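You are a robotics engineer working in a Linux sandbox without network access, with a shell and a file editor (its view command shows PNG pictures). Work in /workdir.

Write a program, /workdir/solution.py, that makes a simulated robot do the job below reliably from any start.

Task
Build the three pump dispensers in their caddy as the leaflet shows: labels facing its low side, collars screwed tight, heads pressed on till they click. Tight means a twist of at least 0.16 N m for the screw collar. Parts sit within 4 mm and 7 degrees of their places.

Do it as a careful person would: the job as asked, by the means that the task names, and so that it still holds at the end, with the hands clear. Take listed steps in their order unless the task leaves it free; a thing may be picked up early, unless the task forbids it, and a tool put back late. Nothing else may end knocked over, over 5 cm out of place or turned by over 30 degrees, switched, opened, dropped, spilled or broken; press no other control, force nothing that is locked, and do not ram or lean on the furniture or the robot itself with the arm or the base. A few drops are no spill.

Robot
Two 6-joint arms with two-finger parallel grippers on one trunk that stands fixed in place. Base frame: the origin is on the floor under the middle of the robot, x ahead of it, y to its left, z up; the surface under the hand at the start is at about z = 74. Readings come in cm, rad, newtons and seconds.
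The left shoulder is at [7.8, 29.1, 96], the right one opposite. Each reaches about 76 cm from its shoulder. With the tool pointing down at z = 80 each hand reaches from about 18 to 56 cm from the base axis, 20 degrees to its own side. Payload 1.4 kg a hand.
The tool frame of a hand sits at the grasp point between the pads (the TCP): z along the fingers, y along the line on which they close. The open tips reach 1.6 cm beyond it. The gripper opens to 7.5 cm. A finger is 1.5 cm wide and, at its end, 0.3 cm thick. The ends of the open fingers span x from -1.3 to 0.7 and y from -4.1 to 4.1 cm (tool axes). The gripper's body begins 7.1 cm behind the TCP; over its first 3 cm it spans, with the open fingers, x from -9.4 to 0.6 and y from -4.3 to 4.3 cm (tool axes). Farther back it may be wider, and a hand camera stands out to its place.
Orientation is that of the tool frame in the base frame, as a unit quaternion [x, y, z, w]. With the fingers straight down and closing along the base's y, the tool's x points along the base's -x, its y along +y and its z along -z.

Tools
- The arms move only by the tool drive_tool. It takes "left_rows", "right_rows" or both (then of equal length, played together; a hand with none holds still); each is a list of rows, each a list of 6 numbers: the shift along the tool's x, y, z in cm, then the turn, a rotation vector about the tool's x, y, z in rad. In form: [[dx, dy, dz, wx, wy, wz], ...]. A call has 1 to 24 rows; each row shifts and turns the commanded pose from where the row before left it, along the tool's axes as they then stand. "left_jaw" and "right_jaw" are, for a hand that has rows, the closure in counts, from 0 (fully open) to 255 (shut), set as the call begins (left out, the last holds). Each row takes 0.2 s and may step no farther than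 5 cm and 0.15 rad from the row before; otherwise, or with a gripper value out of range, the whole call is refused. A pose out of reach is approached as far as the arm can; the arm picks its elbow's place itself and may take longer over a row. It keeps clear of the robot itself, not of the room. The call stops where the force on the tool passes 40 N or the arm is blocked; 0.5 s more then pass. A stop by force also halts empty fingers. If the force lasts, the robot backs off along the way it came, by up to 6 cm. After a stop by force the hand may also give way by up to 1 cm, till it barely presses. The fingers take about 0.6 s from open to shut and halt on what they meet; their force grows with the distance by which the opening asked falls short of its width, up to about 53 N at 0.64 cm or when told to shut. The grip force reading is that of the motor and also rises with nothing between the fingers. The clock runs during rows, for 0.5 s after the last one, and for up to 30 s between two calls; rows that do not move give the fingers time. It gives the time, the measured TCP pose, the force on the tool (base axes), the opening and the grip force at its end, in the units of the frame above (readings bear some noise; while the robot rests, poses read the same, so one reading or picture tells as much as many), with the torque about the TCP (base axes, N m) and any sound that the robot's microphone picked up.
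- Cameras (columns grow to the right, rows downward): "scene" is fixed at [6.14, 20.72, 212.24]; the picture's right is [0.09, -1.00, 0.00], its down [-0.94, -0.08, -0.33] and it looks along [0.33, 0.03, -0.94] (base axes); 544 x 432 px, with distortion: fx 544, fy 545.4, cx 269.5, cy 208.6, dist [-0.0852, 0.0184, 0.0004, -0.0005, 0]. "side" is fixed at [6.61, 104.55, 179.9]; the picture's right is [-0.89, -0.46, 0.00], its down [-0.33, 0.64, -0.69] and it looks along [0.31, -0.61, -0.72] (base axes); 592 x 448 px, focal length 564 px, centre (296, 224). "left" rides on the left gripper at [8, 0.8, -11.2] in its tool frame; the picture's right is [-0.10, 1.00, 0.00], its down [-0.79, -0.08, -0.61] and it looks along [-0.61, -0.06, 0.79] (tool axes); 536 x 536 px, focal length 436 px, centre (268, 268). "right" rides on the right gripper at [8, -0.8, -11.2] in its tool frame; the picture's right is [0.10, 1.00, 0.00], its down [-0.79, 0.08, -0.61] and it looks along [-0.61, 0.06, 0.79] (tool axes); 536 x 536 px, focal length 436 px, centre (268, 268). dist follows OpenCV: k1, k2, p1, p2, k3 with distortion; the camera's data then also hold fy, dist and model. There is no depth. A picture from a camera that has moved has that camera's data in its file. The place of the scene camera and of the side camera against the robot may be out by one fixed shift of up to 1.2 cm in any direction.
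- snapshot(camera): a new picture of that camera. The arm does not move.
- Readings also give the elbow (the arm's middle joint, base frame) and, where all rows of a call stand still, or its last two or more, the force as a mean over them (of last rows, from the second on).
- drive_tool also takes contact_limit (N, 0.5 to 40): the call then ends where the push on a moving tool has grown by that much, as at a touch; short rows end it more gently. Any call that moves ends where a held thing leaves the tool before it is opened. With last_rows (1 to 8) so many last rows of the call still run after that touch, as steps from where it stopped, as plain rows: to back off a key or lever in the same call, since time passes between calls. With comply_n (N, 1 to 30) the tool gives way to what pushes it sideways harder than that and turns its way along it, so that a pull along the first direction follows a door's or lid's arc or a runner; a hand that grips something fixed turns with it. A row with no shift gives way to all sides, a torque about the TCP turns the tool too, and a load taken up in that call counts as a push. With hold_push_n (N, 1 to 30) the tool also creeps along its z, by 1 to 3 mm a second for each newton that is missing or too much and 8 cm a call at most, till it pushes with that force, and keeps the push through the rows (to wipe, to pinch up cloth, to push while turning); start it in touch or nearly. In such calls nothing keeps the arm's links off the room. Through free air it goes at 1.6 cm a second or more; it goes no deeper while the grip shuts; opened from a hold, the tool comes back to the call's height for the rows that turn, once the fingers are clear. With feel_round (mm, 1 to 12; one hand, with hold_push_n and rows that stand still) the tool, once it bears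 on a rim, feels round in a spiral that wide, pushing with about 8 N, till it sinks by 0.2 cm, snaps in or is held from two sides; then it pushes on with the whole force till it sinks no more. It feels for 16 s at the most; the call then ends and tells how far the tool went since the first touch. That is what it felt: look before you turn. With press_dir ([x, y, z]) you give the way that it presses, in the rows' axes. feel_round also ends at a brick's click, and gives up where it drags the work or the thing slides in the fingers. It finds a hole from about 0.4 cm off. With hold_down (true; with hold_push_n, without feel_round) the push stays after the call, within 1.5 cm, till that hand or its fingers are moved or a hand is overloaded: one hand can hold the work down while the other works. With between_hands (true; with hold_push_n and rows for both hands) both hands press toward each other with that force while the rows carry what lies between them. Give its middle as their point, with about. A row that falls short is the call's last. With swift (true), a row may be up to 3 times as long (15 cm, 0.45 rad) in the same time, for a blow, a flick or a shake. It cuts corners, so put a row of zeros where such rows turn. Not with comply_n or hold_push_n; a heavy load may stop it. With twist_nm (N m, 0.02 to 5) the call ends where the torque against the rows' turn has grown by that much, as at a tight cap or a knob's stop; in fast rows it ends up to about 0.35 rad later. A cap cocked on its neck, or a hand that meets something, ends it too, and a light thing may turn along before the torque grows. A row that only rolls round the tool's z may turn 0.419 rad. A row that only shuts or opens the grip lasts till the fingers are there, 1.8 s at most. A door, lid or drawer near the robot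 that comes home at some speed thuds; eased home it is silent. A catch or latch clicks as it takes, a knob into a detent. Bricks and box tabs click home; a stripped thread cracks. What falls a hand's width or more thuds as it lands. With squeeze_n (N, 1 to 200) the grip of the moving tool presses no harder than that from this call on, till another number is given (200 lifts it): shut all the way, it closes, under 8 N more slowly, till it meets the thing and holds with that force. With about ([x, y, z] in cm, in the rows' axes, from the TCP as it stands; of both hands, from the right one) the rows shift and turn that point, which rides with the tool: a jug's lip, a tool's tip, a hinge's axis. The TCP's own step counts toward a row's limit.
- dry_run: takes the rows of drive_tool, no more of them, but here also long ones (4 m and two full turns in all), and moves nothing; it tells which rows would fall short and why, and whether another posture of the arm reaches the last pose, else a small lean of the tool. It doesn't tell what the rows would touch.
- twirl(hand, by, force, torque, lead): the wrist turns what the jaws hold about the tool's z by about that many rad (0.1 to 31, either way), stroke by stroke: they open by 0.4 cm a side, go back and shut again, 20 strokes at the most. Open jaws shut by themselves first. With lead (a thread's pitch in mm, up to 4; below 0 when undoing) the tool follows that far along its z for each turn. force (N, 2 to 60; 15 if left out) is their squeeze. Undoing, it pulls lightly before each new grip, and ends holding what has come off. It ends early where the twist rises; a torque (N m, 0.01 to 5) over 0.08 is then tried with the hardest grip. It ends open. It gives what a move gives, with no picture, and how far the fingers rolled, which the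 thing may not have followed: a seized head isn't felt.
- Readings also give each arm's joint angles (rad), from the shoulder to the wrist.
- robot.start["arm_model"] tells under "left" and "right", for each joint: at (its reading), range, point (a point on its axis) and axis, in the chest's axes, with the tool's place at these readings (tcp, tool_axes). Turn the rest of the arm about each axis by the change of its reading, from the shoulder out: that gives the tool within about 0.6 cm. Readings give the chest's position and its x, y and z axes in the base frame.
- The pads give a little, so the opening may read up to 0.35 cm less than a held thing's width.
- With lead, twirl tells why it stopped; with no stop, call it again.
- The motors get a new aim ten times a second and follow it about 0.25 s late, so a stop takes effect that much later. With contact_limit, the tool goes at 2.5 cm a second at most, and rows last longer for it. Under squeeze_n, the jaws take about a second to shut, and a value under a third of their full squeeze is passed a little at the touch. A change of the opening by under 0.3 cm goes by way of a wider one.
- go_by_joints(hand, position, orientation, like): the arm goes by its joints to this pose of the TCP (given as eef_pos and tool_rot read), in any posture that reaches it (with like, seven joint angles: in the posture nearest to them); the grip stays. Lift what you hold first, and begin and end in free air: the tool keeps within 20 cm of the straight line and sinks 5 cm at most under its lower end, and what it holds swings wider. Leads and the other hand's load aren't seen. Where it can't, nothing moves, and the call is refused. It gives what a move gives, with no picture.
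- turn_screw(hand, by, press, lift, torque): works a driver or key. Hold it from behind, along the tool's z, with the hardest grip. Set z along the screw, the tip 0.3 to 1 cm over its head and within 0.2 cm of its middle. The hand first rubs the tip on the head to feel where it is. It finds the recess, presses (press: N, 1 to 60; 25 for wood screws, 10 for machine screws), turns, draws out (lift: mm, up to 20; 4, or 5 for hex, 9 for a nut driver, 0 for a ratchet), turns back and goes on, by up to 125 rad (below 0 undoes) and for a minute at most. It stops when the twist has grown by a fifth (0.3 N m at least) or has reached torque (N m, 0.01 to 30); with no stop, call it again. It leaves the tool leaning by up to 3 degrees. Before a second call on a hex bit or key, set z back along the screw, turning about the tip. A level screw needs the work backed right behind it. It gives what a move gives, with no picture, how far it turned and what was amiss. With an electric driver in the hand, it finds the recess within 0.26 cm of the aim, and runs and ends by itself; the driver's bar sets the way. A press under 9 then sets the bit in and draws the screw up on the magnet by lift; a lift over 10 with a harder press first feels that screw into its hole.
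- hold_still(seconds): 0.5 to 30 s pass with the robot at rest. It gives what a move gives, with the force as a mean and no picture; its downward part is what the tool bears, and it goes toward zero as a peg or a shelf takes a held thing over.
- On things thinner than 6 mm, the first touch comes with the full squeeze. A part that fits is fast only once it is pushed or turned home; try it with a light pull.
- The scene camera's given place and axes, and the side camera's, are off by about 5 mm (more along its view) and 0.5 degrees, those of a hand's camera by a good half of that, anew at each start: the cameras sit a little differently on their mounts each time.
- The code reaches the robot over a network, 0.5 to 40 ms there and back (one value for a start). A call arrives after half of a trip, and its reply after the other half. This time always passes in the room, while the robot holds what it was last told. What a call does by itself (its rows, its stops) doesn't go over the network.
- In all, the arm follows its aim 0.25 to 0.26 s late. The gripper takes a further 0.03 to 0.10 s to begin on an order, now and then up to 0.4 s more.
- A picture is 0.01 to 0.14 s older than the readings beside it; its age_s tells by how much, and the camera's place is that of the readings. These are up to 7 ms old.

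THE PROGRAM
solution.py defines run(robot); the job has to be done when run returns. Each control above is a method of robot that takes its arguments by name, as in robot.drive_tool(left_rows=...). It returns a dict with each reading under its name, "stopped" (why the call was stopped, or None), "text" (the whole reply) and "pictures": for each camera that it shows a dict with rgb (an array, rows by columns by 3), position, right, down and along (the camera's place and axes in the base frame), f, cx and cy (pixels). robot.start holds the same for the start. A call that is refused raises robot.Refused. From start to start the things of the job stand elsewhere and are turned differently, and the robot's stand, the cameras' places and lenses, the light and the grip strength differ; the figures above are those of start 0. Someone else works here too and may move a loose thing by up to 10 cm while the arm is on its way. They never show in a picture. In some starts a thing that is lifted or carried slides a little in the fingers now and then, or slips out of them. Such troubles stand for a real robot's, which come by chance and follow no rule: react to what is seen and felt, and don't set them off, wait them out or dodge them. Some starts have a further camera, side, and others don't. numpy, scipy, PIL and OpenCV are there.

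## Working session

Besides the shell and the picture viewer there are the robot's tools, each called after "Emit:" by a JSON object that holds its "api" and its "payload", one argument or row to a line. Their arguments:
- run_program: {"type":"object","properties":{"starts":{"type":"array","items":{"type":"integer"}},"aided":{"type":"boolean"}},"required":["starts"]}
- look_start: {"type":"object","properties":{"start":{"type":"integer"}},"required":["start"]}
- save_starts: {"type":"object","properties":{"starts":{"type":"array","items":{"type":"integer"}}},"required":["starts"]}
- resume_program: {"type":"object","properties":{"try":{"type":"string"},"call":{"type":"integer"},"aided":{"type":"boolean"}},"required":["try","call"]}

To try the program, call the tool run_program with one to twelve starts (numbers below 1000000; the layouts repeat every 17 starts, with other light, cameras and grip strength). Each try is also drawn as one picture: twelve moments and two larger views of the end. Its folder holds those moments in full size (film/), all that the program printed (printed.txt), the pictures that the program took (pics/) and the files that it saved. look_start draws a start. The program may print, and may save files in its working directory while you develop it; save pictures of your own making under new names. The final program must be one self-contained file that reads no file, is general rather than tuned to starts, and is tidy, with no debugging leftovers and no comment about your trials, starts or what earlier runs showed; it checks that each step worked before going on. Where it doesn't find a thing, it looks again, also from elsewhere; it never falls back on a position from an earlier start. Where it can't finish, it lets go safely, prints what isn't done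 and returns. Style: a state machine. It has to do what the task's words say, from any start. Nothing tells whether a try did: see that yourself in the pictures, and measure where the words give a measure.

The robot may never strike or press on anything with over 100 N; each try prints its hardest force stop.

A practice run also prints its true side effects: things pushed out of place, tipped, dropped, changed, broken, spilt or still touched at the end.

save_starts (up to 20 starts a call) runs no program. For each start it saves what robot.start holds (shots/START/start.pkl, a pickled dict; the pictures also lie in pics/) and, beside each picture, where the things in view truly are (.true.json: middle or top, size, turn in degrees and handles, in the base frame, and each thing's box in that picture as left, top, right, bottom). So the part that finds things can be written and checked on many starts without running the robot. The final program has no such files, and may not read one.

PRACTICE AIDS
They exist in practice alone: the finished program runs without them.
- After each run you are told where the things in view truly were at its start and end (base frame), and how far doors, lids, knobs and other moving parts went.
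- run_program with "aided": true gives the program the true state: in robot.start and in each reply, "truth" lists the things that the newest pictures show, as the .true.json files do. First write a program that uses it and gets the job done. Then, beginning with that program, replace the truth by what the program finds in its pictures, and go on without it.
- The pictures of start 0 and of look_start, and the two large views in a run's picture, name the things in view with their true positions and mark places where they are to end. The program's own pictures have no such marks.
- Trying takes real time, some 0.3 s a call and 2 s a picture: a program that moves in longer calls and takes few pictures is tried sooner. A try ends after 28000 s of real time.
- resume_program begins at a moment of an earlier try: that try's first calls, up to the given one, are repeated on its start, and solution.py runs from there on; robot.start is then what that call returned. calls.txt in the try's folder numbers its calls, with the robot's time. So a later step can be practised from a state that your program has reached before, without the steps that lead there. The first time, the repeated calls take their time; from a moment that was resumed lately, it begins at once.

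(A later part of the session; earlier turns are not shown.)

```bash
cd /workdir && cat src/p5*.py
```

```text
# ------------------------------------------------------------------------------------- world

KINDS = ('green', 'blue', 'seal', 'caddy', 'brown', 'rack', 'collar', 'head', 'pump', 'leaflet')
ON_TABLE = spread(1., .01, .001, .2)
FALLEN = spread(1., .05, .04, .2)
IN_HAND = np.array([.08, .02, .08, .006, .008, .02])


class Sighting:
    """The part of a thing's outline that a picture should show."""

    def __init__(self, thing, points, normals, share):
        self.thing, self.points, self.normals, self.share = thing, points, normals, share


class Scenery:
    """Bodies and arms as they stand before one camera, to tell what hides what."""

    def __init__(self, view, bodies, arms, x):
        self.view = view
        self.pieces = [(body, piece, T) for body in bodies for T in [body.at(x)]
                       for piece in body.shape.pieces]
        self.middles = np.array([apply(T, piece.middle) for _, piece, T in self.pieces]) - view.p
        self.radii = np.array([piece.radius for _, piece, _ in self.pieces]) + .12
        self.balls = np.reshape([arm.balls[0] for arm in arms], (-1, 3)) - view.p
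        self.ball_radii = np.ravel([arm.balls[1] for arm in arms])

    def mask(self, border):
        """Pixels that show the bodies, the arms or the picture's rim."""
        view = self.view
        mask = np.ones(view.size[::-1], np.float32)
        mask[1:-1, 1:-1] = 0
        for _, piece, T in self.pieces:
            corners = apply(T, piece.points)
            if view.depth(corners).min() > .5:
                pixels = np.clip(view.project(corners), -9999, 9999).astype(np.int32)
                cv2.fillConvexPoly(mask, cv2.convexHull(pixels), 1)
        for centre, radius in zip(self.balls + view.p, self.ball_radii):
            if view.depth(centre) > radius:
                pixel = tuple(int(v) for v in view.project(centre))
                cv2.circle(mask, pixel, int(radius * view.scale(centre)), 1, -1)
        return cv2.dilate(mask, np.ones((2 * border + 1,) * 2))

    def hides(self, points, colour, owner=None):
        """Which points lie out of view, behind another body or before one of their own colour."""
        rays = points - self.view.p
        lengths = (rays * rays).sum(1)[:, None]
        along = np.clip(rays @ self.balls.T / lengths, 0, 1)
        miss = (self.balls ** 2).sum(1) - 2 * along * (rays @ self.balls.T) + along ** 2 * lengths
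        bad = (miss < self.ball_radii ** 2).any(1) | ~self.view.inside(self.view.project(points))
        miss = (self.middles ** 2).sum(1) - np.maximum(rays @ self.middles.T, 0) ** 2 / lengths
        for k in np.flatnonzero((miss < self.radii ** 2).any(0)):
            body, piece, T = self.pieces[k]
            if body is not owner:
                entry = piece.hit((self.view.p - T[:3, 3]) @ T[:3, :3], rays @ T[:3, :3], .12)
                bad |= entry < (np.inf if body.shape.colour == colour else 1)
        return bad


class Study:
    """Fits the outlines of all known things to one picture."""

    def __init__(self, world, name, picture):
        self.world, self.picture, self.camera = world, picture, world.cameras[name]
        self.x, self.P = world.belief.x, world.belief.P
        self.qualities, self.firmness, self.shares = {}, {}, {}
        self.photo = Photo(picture['rgb'], self.table_colour(name), name in SIDES)

    @property
    def view(self):
        return View(self.picture, self.camera.at(self.x))

    @property
    def bodies(self):
        return self.world.bodies(self.camera)

    @property
    def clear(self):
        return [thing for thing, quality in self.qualities.items() if quality > .45]

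    @property
    def missing(self):
        return [thing for thing, share in self.shares.items()
                if share > .6 and self.qualities.get(thing, 0) < .35]

    def scenery(self, bodies):
        arms = [tool for tool in self.world.tools.values() if tool is not self.camera.parent]
        return Scenery(self.view, bodies, arms, self.x)

    def table_colour(self, name):
        """The commonest colour where the picture should show the table round the parts."""
        view = self.view
        columns, rows = grid(np.arange(4, view.size[0], 10), np.arange(4, view.size[1], 10))
        spots = view.on_level(np.c_[columns, rows], TABLE)
        anchors = [t.p for t in self.world.things if t.located and t.root() is t]
        near = norm(spots[:, None] - np.array(anchors or [(42, 5, TABLE), (42, 40, TABLE)]), axis=2)
        use = (near.min(1) < 20) & (self.scenery(self.bodies).mask(3)[rows, columns] == 0)
        if use.sum() > 40 or name not in self.world.table_colours:
            pixels = self.picture['rgb'][rows, columns]
            self.world.table_colours[name] = commonest_colour(pixels[use] if use.any() else pixels)
        return self.world.table_colours[name]

    def sight(self, things):
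        view, scenery, sightings = self.view, self.scenery(self.bodies), []
        for thing in things:
            T = thing.at(self.x)
            middle = apply(T, thing.shape.middle)
            scale = view.scale(middle)
            if view.depth(middle) < 3 or not view.inside(view.project(middle),
                                                         -1.5 * thing.shape.radius * scale):
                continue
            points, normals = outline(thing.shape, T, view, np.clip(.12 * scale, 1., 3.))
            shown = ~scenery.hides(apply(T, points), thing.shape.colour, thing)
            if thing.kind == 'finger':
                shown &= points[:, 2] > -4.5
            if shown.sum() >= min(40, max(12, .35 * len(shown))):
                share = max(shown.mean(), shown.sum() / 100 * (thing.kind == 'pump'))
                sightings.append(Sighting(thing, points[shown], normals[shown], share))
        return sightings

    def measure(self, sighting):
        """View, Jacobian, points in the base frame and slopes of a sighting at the present state."""
        (T, J), (eye, J_eye) = sighting.thing.frame(self.x), self.camera.frame(self.x)
        view, points = View(self.picture, eye), apply(T, sighting.points)
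        return view, J - J_eye, points, view.slopes(points, sighting.normals)

    def roughly(self, sighting, blocked):
        """Searches for an outline as far off as it may be, and moves the state toward it."""
        thing = sighting.thing
        view, J, points, _ = self.measure(sighting)
        middle = points.mean(0)
        rows = view.slopes(np.array([middle, middle]), np.eye(2))
        slack = 1.5 + .15 * view.scale(middle)
        doubt = rows @ J @ self.P @ J.T @ rows.T + slack ** 2 * np.eye(2)
        window = min(3.5 * math.sqrt(np.linalg.eigvalsh(doubt)[1]), 90)
        shifts, scores = self.photo.search(thing.shape.colour, view.project(points), sighting.normals,
                                           window, 0 * blocked if thing.kind == 'finger' else blocked)
        odds = np.einsum('ij,jk,ik->i', shifts, np.linalg.inv(doubt), shifts)
        best = (scores - .008 * odds).argmax()
        if scores[best] < .25:
            return False
        strengths, ways = np.linalg.eigh(sighting.normals.T @ sighting.normals / len(points))
        weights = np.minimum(4 * strengths, 1) ** 2 / (slack + window / 14) ** 2
        evidence = Evidence([(J, ways.T @ rows, ways.T @ shifts[best], weights)])
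        self.x, self.P = evidence.fuse(self.x, self.P, self.x)
        return True

    def finely(self, sightings, reaches):
        """One round of the fit to the edges, from the state that was known before the picture."""
        groups, scales = [], []
        for sighting, reach in zip(sightings, reaches):
            view, J, points, rows = self.measure(sighting)
            errors, clear = self.photo.edges(sighting.thing.shape.colour, view.project(points),
                                             sighting.normals, reach)
            noise = math.hypot(.4, .03 * view.scale(points.mean(0)))
            agreeing = (clear > .3) & (abs(errors) < 2 * noise)
            chance = .2 * (sighting.thing.shape.colour in self.photo.glossy)
            self.qualities[sighting.thing] = (agreeing.mean() - chance) / (1 - chance)
            across = (sighting.normals @ np.linalg.eigh(sighting.normals.T @ sighting.normals)[1]) ** 2
            self.firmness[sighting.thing] = (agreeing @ across / across.sum(0)).min()
            groups.append((J, rows, errors, clear * min(1., 30 / len(points)) / noise ** 2))
            scales.append(max(.6 * reach, 2 * noise))
        around = self.x
        for narrowing in (1., .7, .5):
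            weighed = []
            for (J, rows, errors, weights), scale in zip(groups, scales):
                left = (errors - rows @ (J @ (self.x - around))) / (narrowing * scale)
                weighed.append((J, rows, errors, weights / (1 + left ** 2) ** 2))
            belief = self.world.belief
            self.x, self.P = Evidence(weighed, BLEED).fuse(belief.x, belief.P, around)

    def match(self):
        """Fits all that the picture should show."""
        belief, tool = self.world.belief, self.camera.parent
        self.x, self.P, self.qualities, self.firmness = belief.x, belief.P, {}, {}
        hand = [tool.palm, *tool.fingers.values()] if tool else []
        things = [t for t in self.world.things if t.located and t.kind != 'leaflet']
        if tool and tool.opening > 1.5 and not any(t.parent is tool for t in things):
            things = hand[1:] + things
        blocked = self.scenery(hand or [self.world.trunk]).mask(3)
        expected = self.sight(things)
        self.shares = {s.thing: s.share for s in expected}
        found = [s.thing for s in expected if self.roughly(s, blocked)]
        for _ in range(3):
            sightings = self.sight(found)
            if not sightings:
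                break
            reaches = []
            for sighting in sightings:
                _, J, _, rows = self.measure(sighting)
                doubt = np.einsum('ij,jk,ik->i', rows, J @ self.P @ J.T, rows).max()
                reaches.append(np.clip(2 * math.sqrt(doubt), 4, 12))
            while max(reaches) > 4:
                self.finely(sightings, reaches)
                reaches = np.maximum(.6 * np.array(reaches), 4)
            self.finely(sightings, reaches)
            sightings = self.sight(found) or sightings
            self.qualities = {}
            for _ in range(2):
                self.finely(sightings, [2.5] * len(sightings))
            found = [s.thing for s in sightings if self.qualities[s.thing] > .35]
            if len(found) == len(sightings):
                return
        if not found:
            self.x, self.P, self.qualities = belief.x, belief.P, {}

    def reconsider(self, part):
        """Takes a part to have slid in the fingers, or in its place, if it then fits better."""
        belief, faint = self.world.belief, part.shape.colour == 'white'
        for slide, swing in ((1.5, 0), (1, 1), (3, 3)):
            firm = self.firmness.get(part, 0)
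            if firm > (.65 if faint else .8):
                return
            before = belief.P.copy(), self.x, self.P, self.qualities, self.firmness
            part.unsettle(slide, swing)
            self.match()
            if self.firmness.get(part, 0) < max(firm + (.2 if faint else .15), .5):
                belief.P, self.x, self.P, self.qualities, self.firmness = before
            elif swing:
                return
            else:
                belief.x, belief.P = self.x, self.P

    # ---- what the outline alone doesn't tell

    def label_vote(self, bottle):
        """Above 0 if the faces that should bear labels are light in the middle, and no others."""
        view, scenery, vote = self.view, self.scenery(self.bodies), 0.
        x, z = grid(np.linspace(-1.1, 1.1, 5), (3.3, 4.7, 5.4, 6.1, 6.9, 7.6, 8.8))
        for face in range(4):
            T = bottle.at(self.x) @ standing((0, 0, 0), face * math.pi / 2)
            points = apply(T, np.c_[x, 0 * x - 2.55, z])
            ray = points.mean(0) - view.p
            facing = T[:3, 1] @ ray / norm(ray)
            if facing > .2 and not scenery.hides(points, None, bottle).any():
                light = sample(self.photo.light, view.project(points)).reshape(5, -1).mean(0)
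                contrast = math.log(light[1:-1].mean() / light[[0, -1]].mean())
                weight = min(facing * view.scale(points.mean(0)) / 3, 1.5)
                vote += (-1) ** face * weight * np.clip((contrast - .3) / .2, -1, 1)
        return vote

    def side_vote(self, caddy):
        """Above 0 if the caddy fits better as it is than turned round."""
        scenery = self.scenery([b for b in self.bodies if b is not caddy])
        kept, turned = (self.settle(caddy.shape, caddy.at(self.x) @ standing((0, 0, 0), yaw), scenery)[0]
                        for yaw in (0, math.pi))
        return (kept - turned) / .15 if min(kept, turned) > .1 else 0.

    # ---- things that aren't where they were, or were never seen

    def settle(self, shape, T, scenery):
        """Fits a shape that rests on the table by itself. Gives its quality and its pose."""
        view, quality = self.view, 0.
        scale = view.scale(T[:3, 3])
        for reach in np.maximum(np.array([.5, .2, 0]) * scale, 2):
            points, normals = outline(shape, T, view, np.clip(.15 * scale, 1., 4.))
            points, middle = apply(T, points), apply(T, shape.middle)
            shown = ~scenery.hides(points, shape.colour)
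            if shown.sum() < max(12, .45 * len(shown)):
                return 0., T
            points, normals, share = points[shown], normals[shown], shown.mean()
            pixels = view.project(points)
            errors, clear = self.photo.edges(shape.colour, pixels, normals, reach)
            rows = view.slopes(points, normals) @ twist_rows(EYE, middle)[:, [0, 1, 5]]
            weights = clear / (1 + (errors / (.6 * reach)) ** 2) ** 2
            step = np.linalg.solve((rows.T * weights) @ rows + np.diag([1, 1, 20.]),
                                   rows.T @ (weights * errors))
            T = standing(middle + (*step[:2], 0), step[2]) @ shift(-middle) @ T
            noise = math.hypot(.4, .03 * scale)
            agreeing = clear * np.exp(-((errors - rows @ step) / (2 * noise)) ** 2)
            ground = sample(self.photo.map('table'), pixels + normals * (2.5 + .4 * scale)).mean()
            quality = agreeing.mean() * ramp(ground, .05, .25) * ramp(share, 0, .7)
        return quality, T

    def guesses(self, shape, fall, pixel, blocked):
        """The likeliest poses of a shape that rests in this way on a patch of its colour."""
        view, found = self.view, []
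        centre = view.on_level(pixel, apply(shape.resting(UP, 0, fall), shape.middle)[2])
        if not 15 < norm(centre[:2]) < 115:
            return []
        window = (.5 + .35 * shape.radius) * view.scale(centre)
        period = shape.period if abs(fall[2, 2]) > .99 else 2 * math.pi
        for yaw in np.arange(0, period or .1, math.pi / 12):
            T = shape.resting(centre, yaw, fall)
            points, normals = outline(shape, T, view, 1 + window / 14)
            if len(points):
                shifts, scores = self.photo.search(shape.colour, view.project(apply(T, points)),
                                                   normals, window, blocked)
                moved = view.on_level(pixel + shifts[scores.argmax()], centre[2]) - centre
                found.append((scores.max(), shift(moved) @ T))
        found.sort(key=lambda guess: -guess[0])
        return [T for score, T in found[:2] if score > .25]

    def identify(self, kinds, pixel, scenery, blocked):
        """The kind and pose that best explain a patch of colour. Gives (quality, kind, pose)."""
        results = [(0., None, None)]
        for kind in kinds:
            shape = SHAPES[kind]
            falls = [EYE] * (kind != 'pump') + shape.falls * (kind in self.world.tumbled)
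            starts = [T for fall in falls for T in self.guesses(shape, fall, pixel, blocked)]
            starts += [T @ standing((0, 0, 0), math.pi) for T in starts[:1] if kind == 'caddy']
            for T in starts:
                quality, T = self.settle(shape, T, scenery)
                results.append((quality - .04 * (T[2, 2] < .9), kind, T))
        return max(results, key=lambda result: result[0])

    def overrules(self, thing, T, quality):
        """Whether a pose that was found anew replaces the one that a thing had."""
        if not thing.located:
            return True
        before = self.qualities.get(thing, 0)
        if thing.confirmed and not self.camera.parent:
            return norm(thing.middle - apply(T, thing.shape.middle)) > 2 and before < .5
        return quality > before + .05 and (
            before < .5 or thing.kind == 'head' and gap(thing.T, T)[1] > .4)

    def discover(self):
        """Looks for parts on the table that the fit doesn't explain. Tells if it placed any."""
        view, world, changed = self.view, self.world, False
        kept = {t for t in self.bodies if t.root() is not t or t.kind in ('leaflet', 'trunk')
                or self.qualities.get(t, 0) > .8}
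        for kinds in (('green',), ('blue',), ('caddy',), ('rack',), ('brown',), ('seal',),
                      ('collar', 'head'), ('pump',)):
            if all(t in kept for t in world.things if t.kind in kinds):
                continue
            scenery = self.scenery([b for b in self.bodies if b in kept
                                    or b.kind not in kinds and self.qualities.get(b, 0) > .5])
            blocked = scenery.mask(1)
            shape = SHAPES[kinds[0]]
            mask = ((self.photo.map(shape.colour) > .5) & (blocked == 0)).astype(np.uint8)
            mask = cv2.morphologyEx(mask, cv2.MORPH_CLOSE, np.ones((3, 3)))
            _, _, stats, pixels = cv2.connectedComponentsWithStats(mask)
            for area, pixel in sorted(zip(stats[1:, 4], pixels[1:]), key=lambda blob: -blob[0])[:16]:
                scale = view.scale(view.on_level(pixel, TABLE + max(shape.middle[2], 1)))
                if shape.radius * scale < 3.5 or not .15 < area / scale ** 2 / shape.area < 5:
                    continue
                quality, kind, T = self.identify(kinds, pixel, scenery, blocked)
                thing = quality > .5 and world.owner(kind, T, kept, self.qualities)
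                if thing and self.overrules(thing, T, quality):
                    world.stand(thing, T)
                    self.x[thing.cells], self.qualities[thing], changed = 0, quality, True
                if thing:
                    kept.add(thing)
        return changed

    def find_leaflet(self):
        """The leaflet is the board of paper whose lower edges border on the table."""
        view, table = self.view, self.photo.map('table')
        rise = np.array([0, .507, .862])
        marks = [((x, 0, 0), rise, (0, -1.5, 0)) for x in np.linspace(-20, 20, 14)]
        marks += [(side * 21.2 * EYE[0] + up * rise, -side * EYE[0], 1.8 * side * EYE[0])
                  for side in (1, -1) for up in (1, 3, 5, 7, 9, 11, 13)]
        edge, inward, outward = (np.array(column, float) for column in zip(*marks))
        paper = cv2.dilate(cv2.blur(self.photo.map('paper'), (3, 3)), np.ones((3, 3)))
        x, y = grid(np.arange(0, 100.), np.arange(-60, 100.))
        spots = np.c_[x, y, 0 * x + TABLE][np.hypot(x, y) > 50]
        pixels = view.project(spots)[None]
        rim = np.prod([sample(cv2.blur(m, (9, 9)), pixels)[0] for m in (paper, table)], 0)
        spots, best = spots[(rim > .1) & view.inside(pixels[0])], (0, None)
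        for yaw in np.radians(np.arange(-170, -9, 3)) if len(spots) else ():
            inner, outer = (view.project(spots[:, None] + points @ turn(2, yaw).T)
                            for points in (edge + inward, edge + outward))
            found = sample(paper, inner) * sample(table, outer) * view.inside(outer)
            scores = found[:, :14].mean(1) * found[:, 14:].mean(1)
            if scores.max() > best[0]:
                best = scores.max(), standing(spots[scores.argmax()], yaw)
        return best


class World:
    """All that is known of the room."""

    def __init__(self, robot):
        self.robot, self.belief = robot, Belief()
        self.tools = {side: Tool(self.belief, side) for side in SIDES}
        self.things = [Thing(self.belief, kind) for kind in KINDS
                       for _ in range(3 if kind in ('seal', 'pump', 'collar', 'head') else 1)]
        self.trunk = Thing(self.belief, 'trunk', TRUNK)
        self.trunk.located = True
        self.cameras, self.table_colours, self.leaflet_score = {}, {}, .25
        self.tumbled, self.footprints, self.let_go = set(), [], None
        for name, picture in robot.start['pictures'].items():
            axes = np.array([picture['right'], picture['down'], picture['along']], float).T
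            left, _, right = np.linalg.svd(axes)
            T, parent = pose(left @ right, picture['position']), self.tools.get(name)
            if parent:
                T = inverse(read_pose(robot.start, name)) @ T
            deviations = [.35, .2, .4, .006, .006, .006] if parent else [.9] * 3 + [.01] * 3
            self.cameras[name] = Node(self.belief, parent, T, np.array(deviations))

    def all(self, kind):
        return [t for t in self.things if t.kind == kind]

    def one(self, kind):
        return self.all(kind)[0]

    def bodies(self, camera):
        """All that may hide something from this camera."""
        hands = [b for tool in self.tools.values() for b in (tool.palm, *tool.fingers.values())]
        lenses = [tool.lens for tool in self.tools.values() if tool is not camera.parent]
        return [t for t in self.things if t.located] + hands + lenses + [self.trunk]

    def owner(self, kind, T, taken, qualities):
        """Which thing of this kind most likely is the one seen at T."""
        def rank(thing):
            if not thing.located:
                return 20
            away = norm(thing.middle - apply(T, thing.shape.middle))
            if away > 2.5 and qualities.get(thing, 0) > .5:
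                return math.inf
            return away if away < 2.5 or thing.doubted else 20 + away if away < 13 else math.inf
        free = [t for t in self.all(kind) if t not in taken and rank(t) < math.inf]
        return min(free, key=rank, default=None)

    def stand(self, thing, T):
        """Takes a thing to rest on the table at T, in place of whatever was thought there."""
        middle = apply(T, thing.shape.middle)
        for other in self.things:
            if other.located and other.root() is other and norm(other.middle - middle) < 1.8:
                other.located = False
        if not any(other.located and other.parent is thing for other in self.things):
            thing.votes = 0.
        elif gap(thing.T, T)[1] > math.pi / 2:
            T = T @ standing((0, 0, 0), math.pi)
        thing.put(None, T, ON_TABLE if T[2, 2] > .99 else FALLEN)
        thing.confirmed, thing.viewpoints = False, thing.viewpoints[-2:]
        if thing.kind == 'rack':
            for pump, x in zip(self.all('pump'), RACK_HOLES):
                if not pump.located and 'pump' not in self.tumbled:
                    pump.put(thing, shift((x, 0, RACK_TOP)), spread(.08, .02, .008, 0))

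    def take(self, part, tool, grip):
        """The pads centre a part and set its axis square to the line on which they close."""
        held = inverse(tool.T) @ part.T
        axis, middle = held[:3, 2], apply(held, apply(grip, PAD))
        squared = pose(rotation(np.cross(axis, axis * (1, 0, 1))), middle * (1, 0, 1))
        part.put(tool, squared @ shift(-middle) @ held, IN_HAND)

    def lose(self, thing):
        """Gives up a thing's place. From now on its kind may lie on the table in any way."""
        thing.attach(None, np.zeros(6))
        thing.located = thing.fitted = False
        self.tumbled.add(thing.kind)

    def look(self, name, picture=None, seek=False):
        """Takes a picture and learns from it. Gives the study that was made of it.

        It seeks things anew if told to, or if a hand's camera misses one that it should show.
        """
        picture = picture or self.robot.snapshot(camera=name)['pictures'][name]
        study = Study(self, name, picture)
        study.match()
        for thing in study.shares:
            if thing.kind != 'finger' and (isinstance(thing.parent, Tool) or thing is self.let_go):
                study.reconsider(thing)
        if name not in SIDES and self.leaflet_score < .5:
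            score, T = study.find_leaflet()
            if score > self.leaflet_score:
                self.leaflet_score = score
                self.one('leaflet').put(None, T, np.zeros(6))
        if (seek or any(t.root() is t for t in study.missing)) and study.discover():
            study.match()
        self.belief.x, self.belief.P = study.x, study.P
        for thing in study.missing:
            thing.doubted |= name in SIDES or thing.root() is thing
        for thing in study.clear:
            thing.doubted = False
            if name in SIDES:
                self.confirm(thing, study)
        return study

    def confirm(self, thing, study):
        """Notes what a close view tells beyond a thing's pose."""
        if thing.root() is thing and not thing.confirmed and thing.kind != 'leaflet':
            self.footprints += list(apply(thing.T, thing.shape.points[::5])[:, :2])
        thing.confirmed = True
        if thing.kind in AMBIGUITIES and thing.votes < 4:
            thing.votes += (study.side_vote if thing.kind == 'caddy' else study.label_vote)(thing)
            if thing.votes < 0:
                thing.anchor = thing.anchor @ standing((0, 0, 0), AMBIGUITIES[thing.kind])
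                thing.votes = -thing.votes


def read_pose(reply, side):
    R = Rotation.from_quat(reply[side + '_tool_rot']).as_matrix()
    return pose(R, reply[side + '_eef_pos'])


def read_joints(reply, side):
    return np.delete(np.array(reply[side + '_joint angles'], float), 2)
```

```bash
cd /workdir && cat src/p4*.py src/p2*.py
```

```text
# ------------------------------------------------------------------------------------ belief

AMBIGUITIES = {'caddy': math.pi, **{colour: math.pi / 2 for colour in COLOURS}}


def spread(level, height, lean, yaw):
    return np.array([level, level, height, lean, lean, yaw])


class Belief:
    """Mean and covariance of all that is uncertain."""

    def __init__(self):
        self.x, self.P = np.zeros(0), np.zeros((0, 0))

    def allot(self, deviations, means=0.):
        cells = slice(len(self.x), len(self.x) + len(deviations))
        self.x, self.P = np.pad(self.x, (0, len(deviations))), np.pad(self.P, (0, len(deviations)))
        self.fade(cells, 0., deviations)
        self.x[cells] = means
        return cells

    def fade(self, cells, kept, deviations):
        """Keeps a share of what is known of these cells and adds new doubt."""
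        self.x[cells] *= kept
        self.P[cells] *= kept
        self.P[:, cells] *= kept
        self.P[cells, cells] += np.diag(np.square(deviations))


class Evidence:
    """Errors measured along rows of twists, each group with the Jacobian of its twist.

    The errors of a group may share a bias of the given deviation.
    """

    def __init__(self, groups, bias=0.):
        self.J = np.vstack([J for J, _, _, _ in groups])
        self.M = np.zeros((len(self.J),) * 2)
        self.b = np.zeros(len(self.J))
        for k, (_, rows, errors, weights) in enumerate(groups):
            at = slice(6 * k, 6 * k + 6)
            shared = bias ** 2 / (1 + bias ** 2 * weights.sum()) * (weights @ rows)
            gain = (rows - shared).T * weights
            self.M[at, at], self.b[at] = gain @ rows, gain @ errors

    def fuse(self, mean, P, around):
        """Kalman update of mean and P by evidence that was gathered at the state around."""
        PJ = P @ self.J.T
        gain = np.linalg.solve(np.eye(len(self.b)) + self.J @ PJ @ self.M, PJ.T).T
        P = P - gain @ self.M @ PJ.T
        return mean + gain @ (self.b + self.M @ self.J @ (around - mean)), (P + P.T) / 2


def twist_rows(axes, origin):
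    """Twists about the base's origin of shifts along, and turns about, axes at an origin."""
    rows = np.zeros((6, 6))
    rows[:3, :3], rows[:3, 3:], rows[3:, 3:] = axes, cross_matrix(origin) @ axes, axes
    return rows


class Node:
    """A frame with an uncertain pose on a parent frame, or on the base."""

    def __init__(self, belief, parent=None, T=np.eye(4), deviations=np.zeros(6)):
        self.belief, self.cells = belief, belief.allot(deviations)
        self.parent, self.anchor = parent, T

    def put(self, parent, T, deviations):
        self.parent, self.anchor = parent, T
        self.belief.fade(self.cells, 0., deviations)

    def loosen(self, deviations):
        self.belief.fade(self.cells, 1., deviations)

    def local(self, x=None):
        error = (self.belief.x if x is None else x)[self.cells]
        return pose(rotation(error[3:]) @ self.anchor[:3, :3], self.anchor[:3, 3] + error[:3])

    def frame(self, x):
        """Pose in the base frame, and the Jacobian of its twist."""
        above, J = self.parent.frame(x) if self.parent else (np.eye(4), np.zeros((6, len(x))))
        T, J = above @ self.local(x), J.copy()
        J[:, self.cells] = twist_rows(above[:3, :3], T[:3, 3])
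        return T, J

    def at(self, x):
        return self.parent.at(x) @ self.local(x) if self.parent else self.local(x)

    @property
    def T(self):
        return self.at(self.belief.x)

    @property
    def p(self):
        return self.T[:3, 3]

    def root(self):
        return self.parent.root() if self.parent else self


class Thing(Node):
    """Something that can be seen, hide other things and be in the way.

    It is confirmed once a hand's camera has seen it, and doubted while it isn't where it should
    be. votes counts the evidence that a bottle's labels or the caddy's low side face as thought.
    """

    def __init__(self, belief, kind, shape=None):
        super().__init__(belief)
        self.kind, self.shape = kind, shape or SHAPES[kind]
        self.located = self.confirmed = self.doubted = self.fitted = False
        self.votes, self.viewpoints, self.failures = 0., [], 0

    @property
    def middle(self):
        return apply(self.T, self.shape.middle)

    @property
    def ambiguous(self):
        return self.kind in AMBIGUITIES and self.votes < 1

    def put(self, parent, T, deviations):
        super().put(parent, T, deviations)
        self.located, self.doubted = True, False

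    def unsettle(self, slide, swing):
        """Doubts its pose: it may be cocked in its place, or have sunk or swung in the fingers."""
        if not isinstance(self.parent, Tool):
            lean = .07 * swing / math.sqrt(self.shape.radius)
            return self.loosen(spread(.1 * slide, .2 * slide, lean, .03 * swing))
        down, lever = self.parent.T[2, :3] * (1, 0, 1) * slide, self.local()[:3, 3] - PAD
        ways = [(*.25 * down, 0, 0, 0), (*.07 * np.cross(EYE[1], down), 0, 0, 0)]
        ways += [(*np.cross(spin, lever), *spin) for spin in swing * EYE[:2] * [[.025], [.06]]]
        self.belief.P[self.cells, self.cells] += np.transpose(ways) @ np.array(ways)

    def attach(self, parent, deviations):
        """Changes the parent and leaves the thing where it is."""
        self.put(parent, inverse(parent.T) @ self.T if parent else self.T, deviations)


class Tool:
    """The true pose of a hand: its joints' readings and a learnt model of their errors."""

    MIDDLE = np.array([.5, .3, 1.5, 1.1, 1.57, 0])
    DRIFT = np.array([1.5, 1.5, 1.5, 2., 2., 2.5]) * 1e-3
    # Means and deviations in mrad: offset, gain, bow, sag, backlash and wind-up of each joint.
    MEANS = np.array([[0] * 6, [0] * 6, [0] * 6, [0, .8, 1.1, 8, 20, 0], [0, 0, 0, 1.8, .6, 0],
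                      [-2.5, -.7, -.2, -1, -1.8, -1.8]])
    DEVIATIONS = np.array([[12, 12, 12, 40, 40, 50], [7] * 6, [7] * 6, [0, 2, 3, 8, 8, 8],
                           [0, 0, 1, 1.5, 1.5, 1.5], [1] * 6])

    def __init__(self, belief, side):
        self.belief, self.side, self.sign = belief, side, SIDES[side]
        self.cells = belief.allot(self.DEVIATIONS.ravel() * 1e-3, self.MEANS.ravel() * 1e-3)
        self.drift = belief.allot(self.DRIFT)
        self.base = Node(belief, None, pose(turn(1, -.012), base_of(self.sign)),
                         np.array([.7, .5, .5, .008, .01, .008]))
        self.fingers = {side: Thing(belief, 'finger', FINGERS[side]) for side in FINGERS}
        self.palm, self.lens = Thing(belief, 'palm', PALM), Thing(belief, 'lens', LENS)
        for body in (self.palm, self.lens):
            body.put(self, np.eye(4), np.zeros(6))
        self.q = self.opening = self.terms = self.cache = self.balls = None

    def update(self, q, lag, opening):
        if self.q is not None:
            kept = math.exp(-norm(q - self.q) / .8)
            self.belief.fade(self.drift, kept, self.DRIFT * math.sqrt(1 - kept ** 2))
        self.q, self.opening, self.cache = q, opening, None
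        strain = lag - np.clip(lag, -1.3 * FRICTION, 1.3 * FRICTION)
        load = weight_torques(self.sign, q) - STIFFNESS * strain
        self.terms = np.array([np.ones(6), np.sin(q - self.MIDDLE), 1 - np.cos(q - self.MIDDLE),
                               load, np.tanh(load / [1, .1, .1, .05, .03, .01]),
                               np.tanh(lag / .006)])
        self.balls = self.arm_balls(q)
        for side, finger in self.fingers.items():
            finger.put(self, shift((0, side * opening / 2, 0)), np.array([0, .008, 0, 0, 0, 0]))

    def errors(self, x):
        """The joints' errors at this posture, and what carries the ideal arm onto the true one."""
        offsets = (x[self.cells].reshape(6, 6) * self.terms).sum(0) + x[self.drift]
        return offsets, self.base.local(x) @ shift(-base_of(self.sign))

    def frame(self, x):
        key = x[self.cells.start:self.base.cells.stop].tobytes()
        if self.cache is None or self.cache[0] != key:
            offsets, carry = self.errors(x)
            R, p = links(self.sign, self.q + offsets)
            axes = joint_axes(self.sign, R) @ carry[:3, :3].T
            twists = np.c_[np.cross(apply(carry, p[:6]), axes), axes].T
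            J = self.base.frame(x)[1]
            J[:, self.drift] = twists
            J[:, self.cells] = np.hstack([twists * term for term in self.terms])
            self.cache = key, carry @ pose(R[5], p[6]), J
        return self.cache[1:]

    def at(self, x):
        return self.frame(x)[0]

    @property
    def T(self):
        return self.at(self.belief.x)

    def root(self):
        return self

    def twists(self, point):
        """Shift of a point on the hand, and its turn, for each joint: 6 by 6."""
        J = self.frame(self.belief.x)[1][:, self.drift]
        return np.vstack([J[:3] - cross_matrix(point) @ J[3:], J[3:]])

    def doubt(self):
        """How far the TCP may be from where it is thought to be."""
        T, J = self.frame(self.belief.x)
        J = J[:3] - cross_matrix(T[:3, 3]) @ J[3:]
        return math.sqrt(np.trace(J @ self.belief.P @ J.T) / 3)

    def pose_at(self, q):
        offsets, carry = self.errors(self.belief.x)
        return carry @ forward(self.sign, q + offsets)

    def joints_for(self, T, excess=0.):
        offsets, carry = self.errors(self.belief.x)
        return backward(self.sign, inverse(carry) @ T, excess) - offsets

    def arm_balls(self, q):
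        """Centres (..., n, 3) and radii of balls that cover the arm up to the wrist."""
        offsets, carry = self.errors(self.belief.x)
        R, p = links(self.sign, q + offsets)
        knee = p[2] + R[2] @ np.array([-ELBOW_OFFSET, 0, 0])
        balls = [(p[1] + share * (p[2] - p[1]), 4.2) for share in (0, .25, .5, .75)]
        balls += [(p[2], 5.), (knee + 1.5 * R[2][..., 2], 4.8)]
        balls += [(knee + share * (p[3] - knee), 3.4) for share in (.3, .5, .7, .85)]
        balls += [(p[3], 4.), (p[4], 3.3), (p[4] - 3 * R[5][..., 2], 3.3)]
        balls += [(p[4] + R[3] @ [-6., 0, 0], 4.2), (p[4] + R[3] @ [-4., 0, -4], 3.)]
        centres = np.stack([centre for centre, _ in balls], -2)
        return apply(carry, centres), np.array([radius for _, radius in balls])


# ------------------------------------------------------------------------------------ shapes

def ring(z, half, corner=None):
    """A circle, or a square with round corners, at height z."""
    a = (np.arange(40) + .5) * math.pi / 20
    corner = half if corner is None else corner
    around = np.c_[np.cos(a), np.sin(a)]
    return np.c_[(half - corner) * np.sign(around) + corner * around, np.full(40, float(z))]


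def loft(*rings):
    return np.vstack([ring(*r) for r in rings])


def box(x0, x1, y0, y1, z0, z1):
    return np.array(list(itertools.product((x0, x1), (y0, y1), (z0, z1))), float)


def prism(half, profile):
    """A profile in y and z, drawn out along x."""
    return np.array([(x, y, z) for x in (-half, half) for y, z in profile], float)


class Piece:
    """A convex solid."""

    def __init__(self, points):
        self.points = points
        self.planes = np.unique(np.round(ConvexHull(points).equations, 5), axis=0)
        self.middle = (points.min(0) + points.max(0)) / 2
        self.half = np.ptp(points, axis=0) / 2
        self.radius = norm(points - self.middle, axis=1).max()
        spare = norm(self.half[:2]) - norm((points - self.middle)[:, :2], axis=1).max()
        self.corner = min(spare / (math.sqrt(2) - 1), *self.half[:2])

    def hit(self, origin, rays, grow=0.):
        """Multiple of each ray at which it enters the solid, or infinity."""
        entry = np.full(len(rays), np.inf)
        to = self.middle - origin
        miss = to @ to - (rays @ to) ** 2 / np.einsum('ij,ij->i', rays, rays)
        near = np.flatnonzero(miss < (self.radius + grow) ** 2)
        if len(near):
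            rate = rays[near] @ self.planes[:, :3].T + 1e-12
            cut = (grow - self.planes[:, :3] @ origin - self.planes[:, 3]) / rate
            first = np.where(rate < 0, cut, -np.inf).max(1)
            last = np.where(rate > 0, cut, np.inf).min(1)
            entry[near] = np.where((first < last) & (last > 0), first, np.inf)
        return entry

    def distance(self, points):
        """Distance of points from the solid's bounding box, with its upright edges rounded."""
        d = abs(points - self.middle) - self.half
        x, y, z = d[:, 0] + self.corner, d[:, 1] + self.corner, d[:, 2]
        side = np.hypot(np.maximum(x, 0), np.maximum(y, 0)) + np.minimum(np.maximum(x, y), 0)
        side -= self.corner
        return np.hypot(np.maximum(side, 0), np.maximum(z, 0)) + np.minimum(np.maximum(side, z), 0)


class Shape:
    """Convex pieces of one colour. The outline repeats after a turn by period (0: it is round).

    falls holds the ways in which it may lie on the table: (turn about its axis, lean) in degrees.
    """

    def __init__(self, colour, solids, period=0., falls=(), blocks=None):
        self.colour, self.period = colour, period
        self.pieces = [Piece(s) for s in solids]
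        self.blocks = self.pieces if blocks is None else [Piece(b) for b in blocks]
        self.points = np.vstack(solids)
        self.middle = (self.points.min(0) + self.points.max(0)) / 2
        self.radius = norm(self.points - self.middle, axis=1).max()
        self.area = sum(ConvexHull(solid).area for solid in solids) / 4
        self.bottom, self.height = self.points[:, 2].min(), self.points[:, 2].max()
        self.falls = [turn(1, math.radians(lean)) @ turn(2, math.radians(spin))
                      for spin, lean in falls]

    def resting(self, spot, yaw=0., fall=EYE):
        """Its pose on the table with its middle over a spot."""
        R = turn(2, yaw) @ fall
        return pose(R, (*(spot[:2] - (R @ self.middle)[:2]), TABLE - (self.points @ R[2]).min()))


def finger_shape(side):
    sections = ((1.44, .55, 1.46, -.22, .01, .26), (1.34, .56, 1.42, -.56, .01, .3),
                (-1.28, .57, .02, -1.85, .01, .755), (-5.62, .6, -4.22, -5.64, .27, 2.54),
                (-7., .6, -7., -9., .27, 2.8))
    rings = [np.array([(x0, inner, z0), (x0, outer, z0), (x1, inner, z1), (x1, inner + .25, z1)])
             * (1, side, 1) for z0, x0, z1, x1, inner, outer in sections]
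    return Shape('dark', [np.vstack(rings[:3]), np.vstack(rings[2:4]), np.vstack(rings[3:])])


COLOURS = ('green', 'brown', 'blue')
POCKETS = (-8., 0., 8.)
RACK_HOLES = (-6., 0., 6.)
CADDY_FLOOR, BOTTLE_TOP, RACK_TOP, PUMP_TIP = 1.2, 12.2, 12., -11.2
BOTTLE = [loft((0, 2.4, 1.), (.15, 2.55, 1.15), (9.2, 2.55, 1.15), (9.55, 2.39, 1.1), (10.4, 1.1)),
          loft((10.3, 1.21), (12.08, 1.24), (12.16, 1.17))]
SHAPES = {
    **{colour: Shape(colour, BOTTLE, math.pi / 2, [(0, 90)]) for colour in COLOURS},
    'seal': Shape('orange', [loft((0, .91), (.8, .91)), loft((.8, 1.22), (1.2, 1.22), (1.26, 1.15))],
                  falls=[(0, 69), (0, 180)]),
    'pump': Shape('white', [loft((PUMP_TIP, .2), (PUMP_TIP + .08, .255), (-4.1, .255)),
                            loft((-4.2, .26), (-3, .6), (0, .6)), loft((0, 1.2), (.2, 1.2)),
                            loft((.1, .755), (1.87, .755), (1.98, .66)),
                            loft((1.9, .35), (3.9, .35), (3.97, .3))], falls=[(0, 85)]),
    'collar': Shape('dark', [loft((0, 1.59), (2.07, 1.59), (2.2, 1.46))], falls=[(0, 90)]),
    'head': Shape('dark', [loft((0, 1.08), (.95, 1.08)),
                           loft((.9, 1.08), (1.73, 1.245), (2., 1.245), (2.1, 1.17)),
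                           box(-.35, .35, -3.7, -1, 1.4, 1.92),
                           prism(.35, ((-3.6, 1.4), (-3.7, 1.92), (-4.34, 1.4), (-4.1, 1.3)))],
                  2 * math.pi, [(0, 180), (11, 84), (169, 84)]),
    'caddy': Shape('wood', [box(-11.7, 11.7, -3.53, 2.9, 0, 3.92),
                            prism(11.7, ((2.7, 0), (3.53, 0), (3.53, 6.15), (2.95, 6.15),
                                         (2.7, 5.85)))], 2 * math.pi),
    'rack': Shape('rack', [box(-10, 10, -1.98, 1.98, 10.75, 11.97),
                           box(-10, -8.8, -1.98, 1.98, 0, 10.85), box(8.8, 10, -1.98, 1.98, 0, 10.85),
                           box(-10, 10, -3.42, 3.42, 0, .38)], math.pi,
                  blocks=[box(-10, 10, -1.98, 1.98, 0, 11.97), box(-10, 10, -3.42, 3.42, 0, .38)]),
    'leaflet': Shape('paper', [prism(21.2, ((0, 0), (15.3, 26), (15.6, 26), (.4, 0)))], 2 * math.pi,
                     blocks=[box(-22, 22, 2.5 * k - .5, 20, 0, 4.33 * (k + 1)) for k in range(6)]),
}
FULL_CADDY = Shape('wood', [box(-11.7, 11.7, -3.53, 3.53, 0, 11), box(-9.6, 9.6, -4.3, 1.6, 11, 19)])
FINGERS = {side: finger_shape(side) for side in (1, -1)}
PALM = Shape('dark', [box(-9.4, .6, -4.8, 4.8, -10, -6.7), loft((-21, 3), (-9, 3)) - (4.4, 0, 0)])
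LENS = Shape('dark', [box(6.9, 11.2, -2.5, 2.5, -14, -10), box(-2, 8, -1.3, 1.3, -14, -10.5)])
TRUNK = Shape('dark', [box(-7.5, 16.7, -42.5, 42.5, 81, 89.5), loft((89, 4.5), (160, 4.5))])
```

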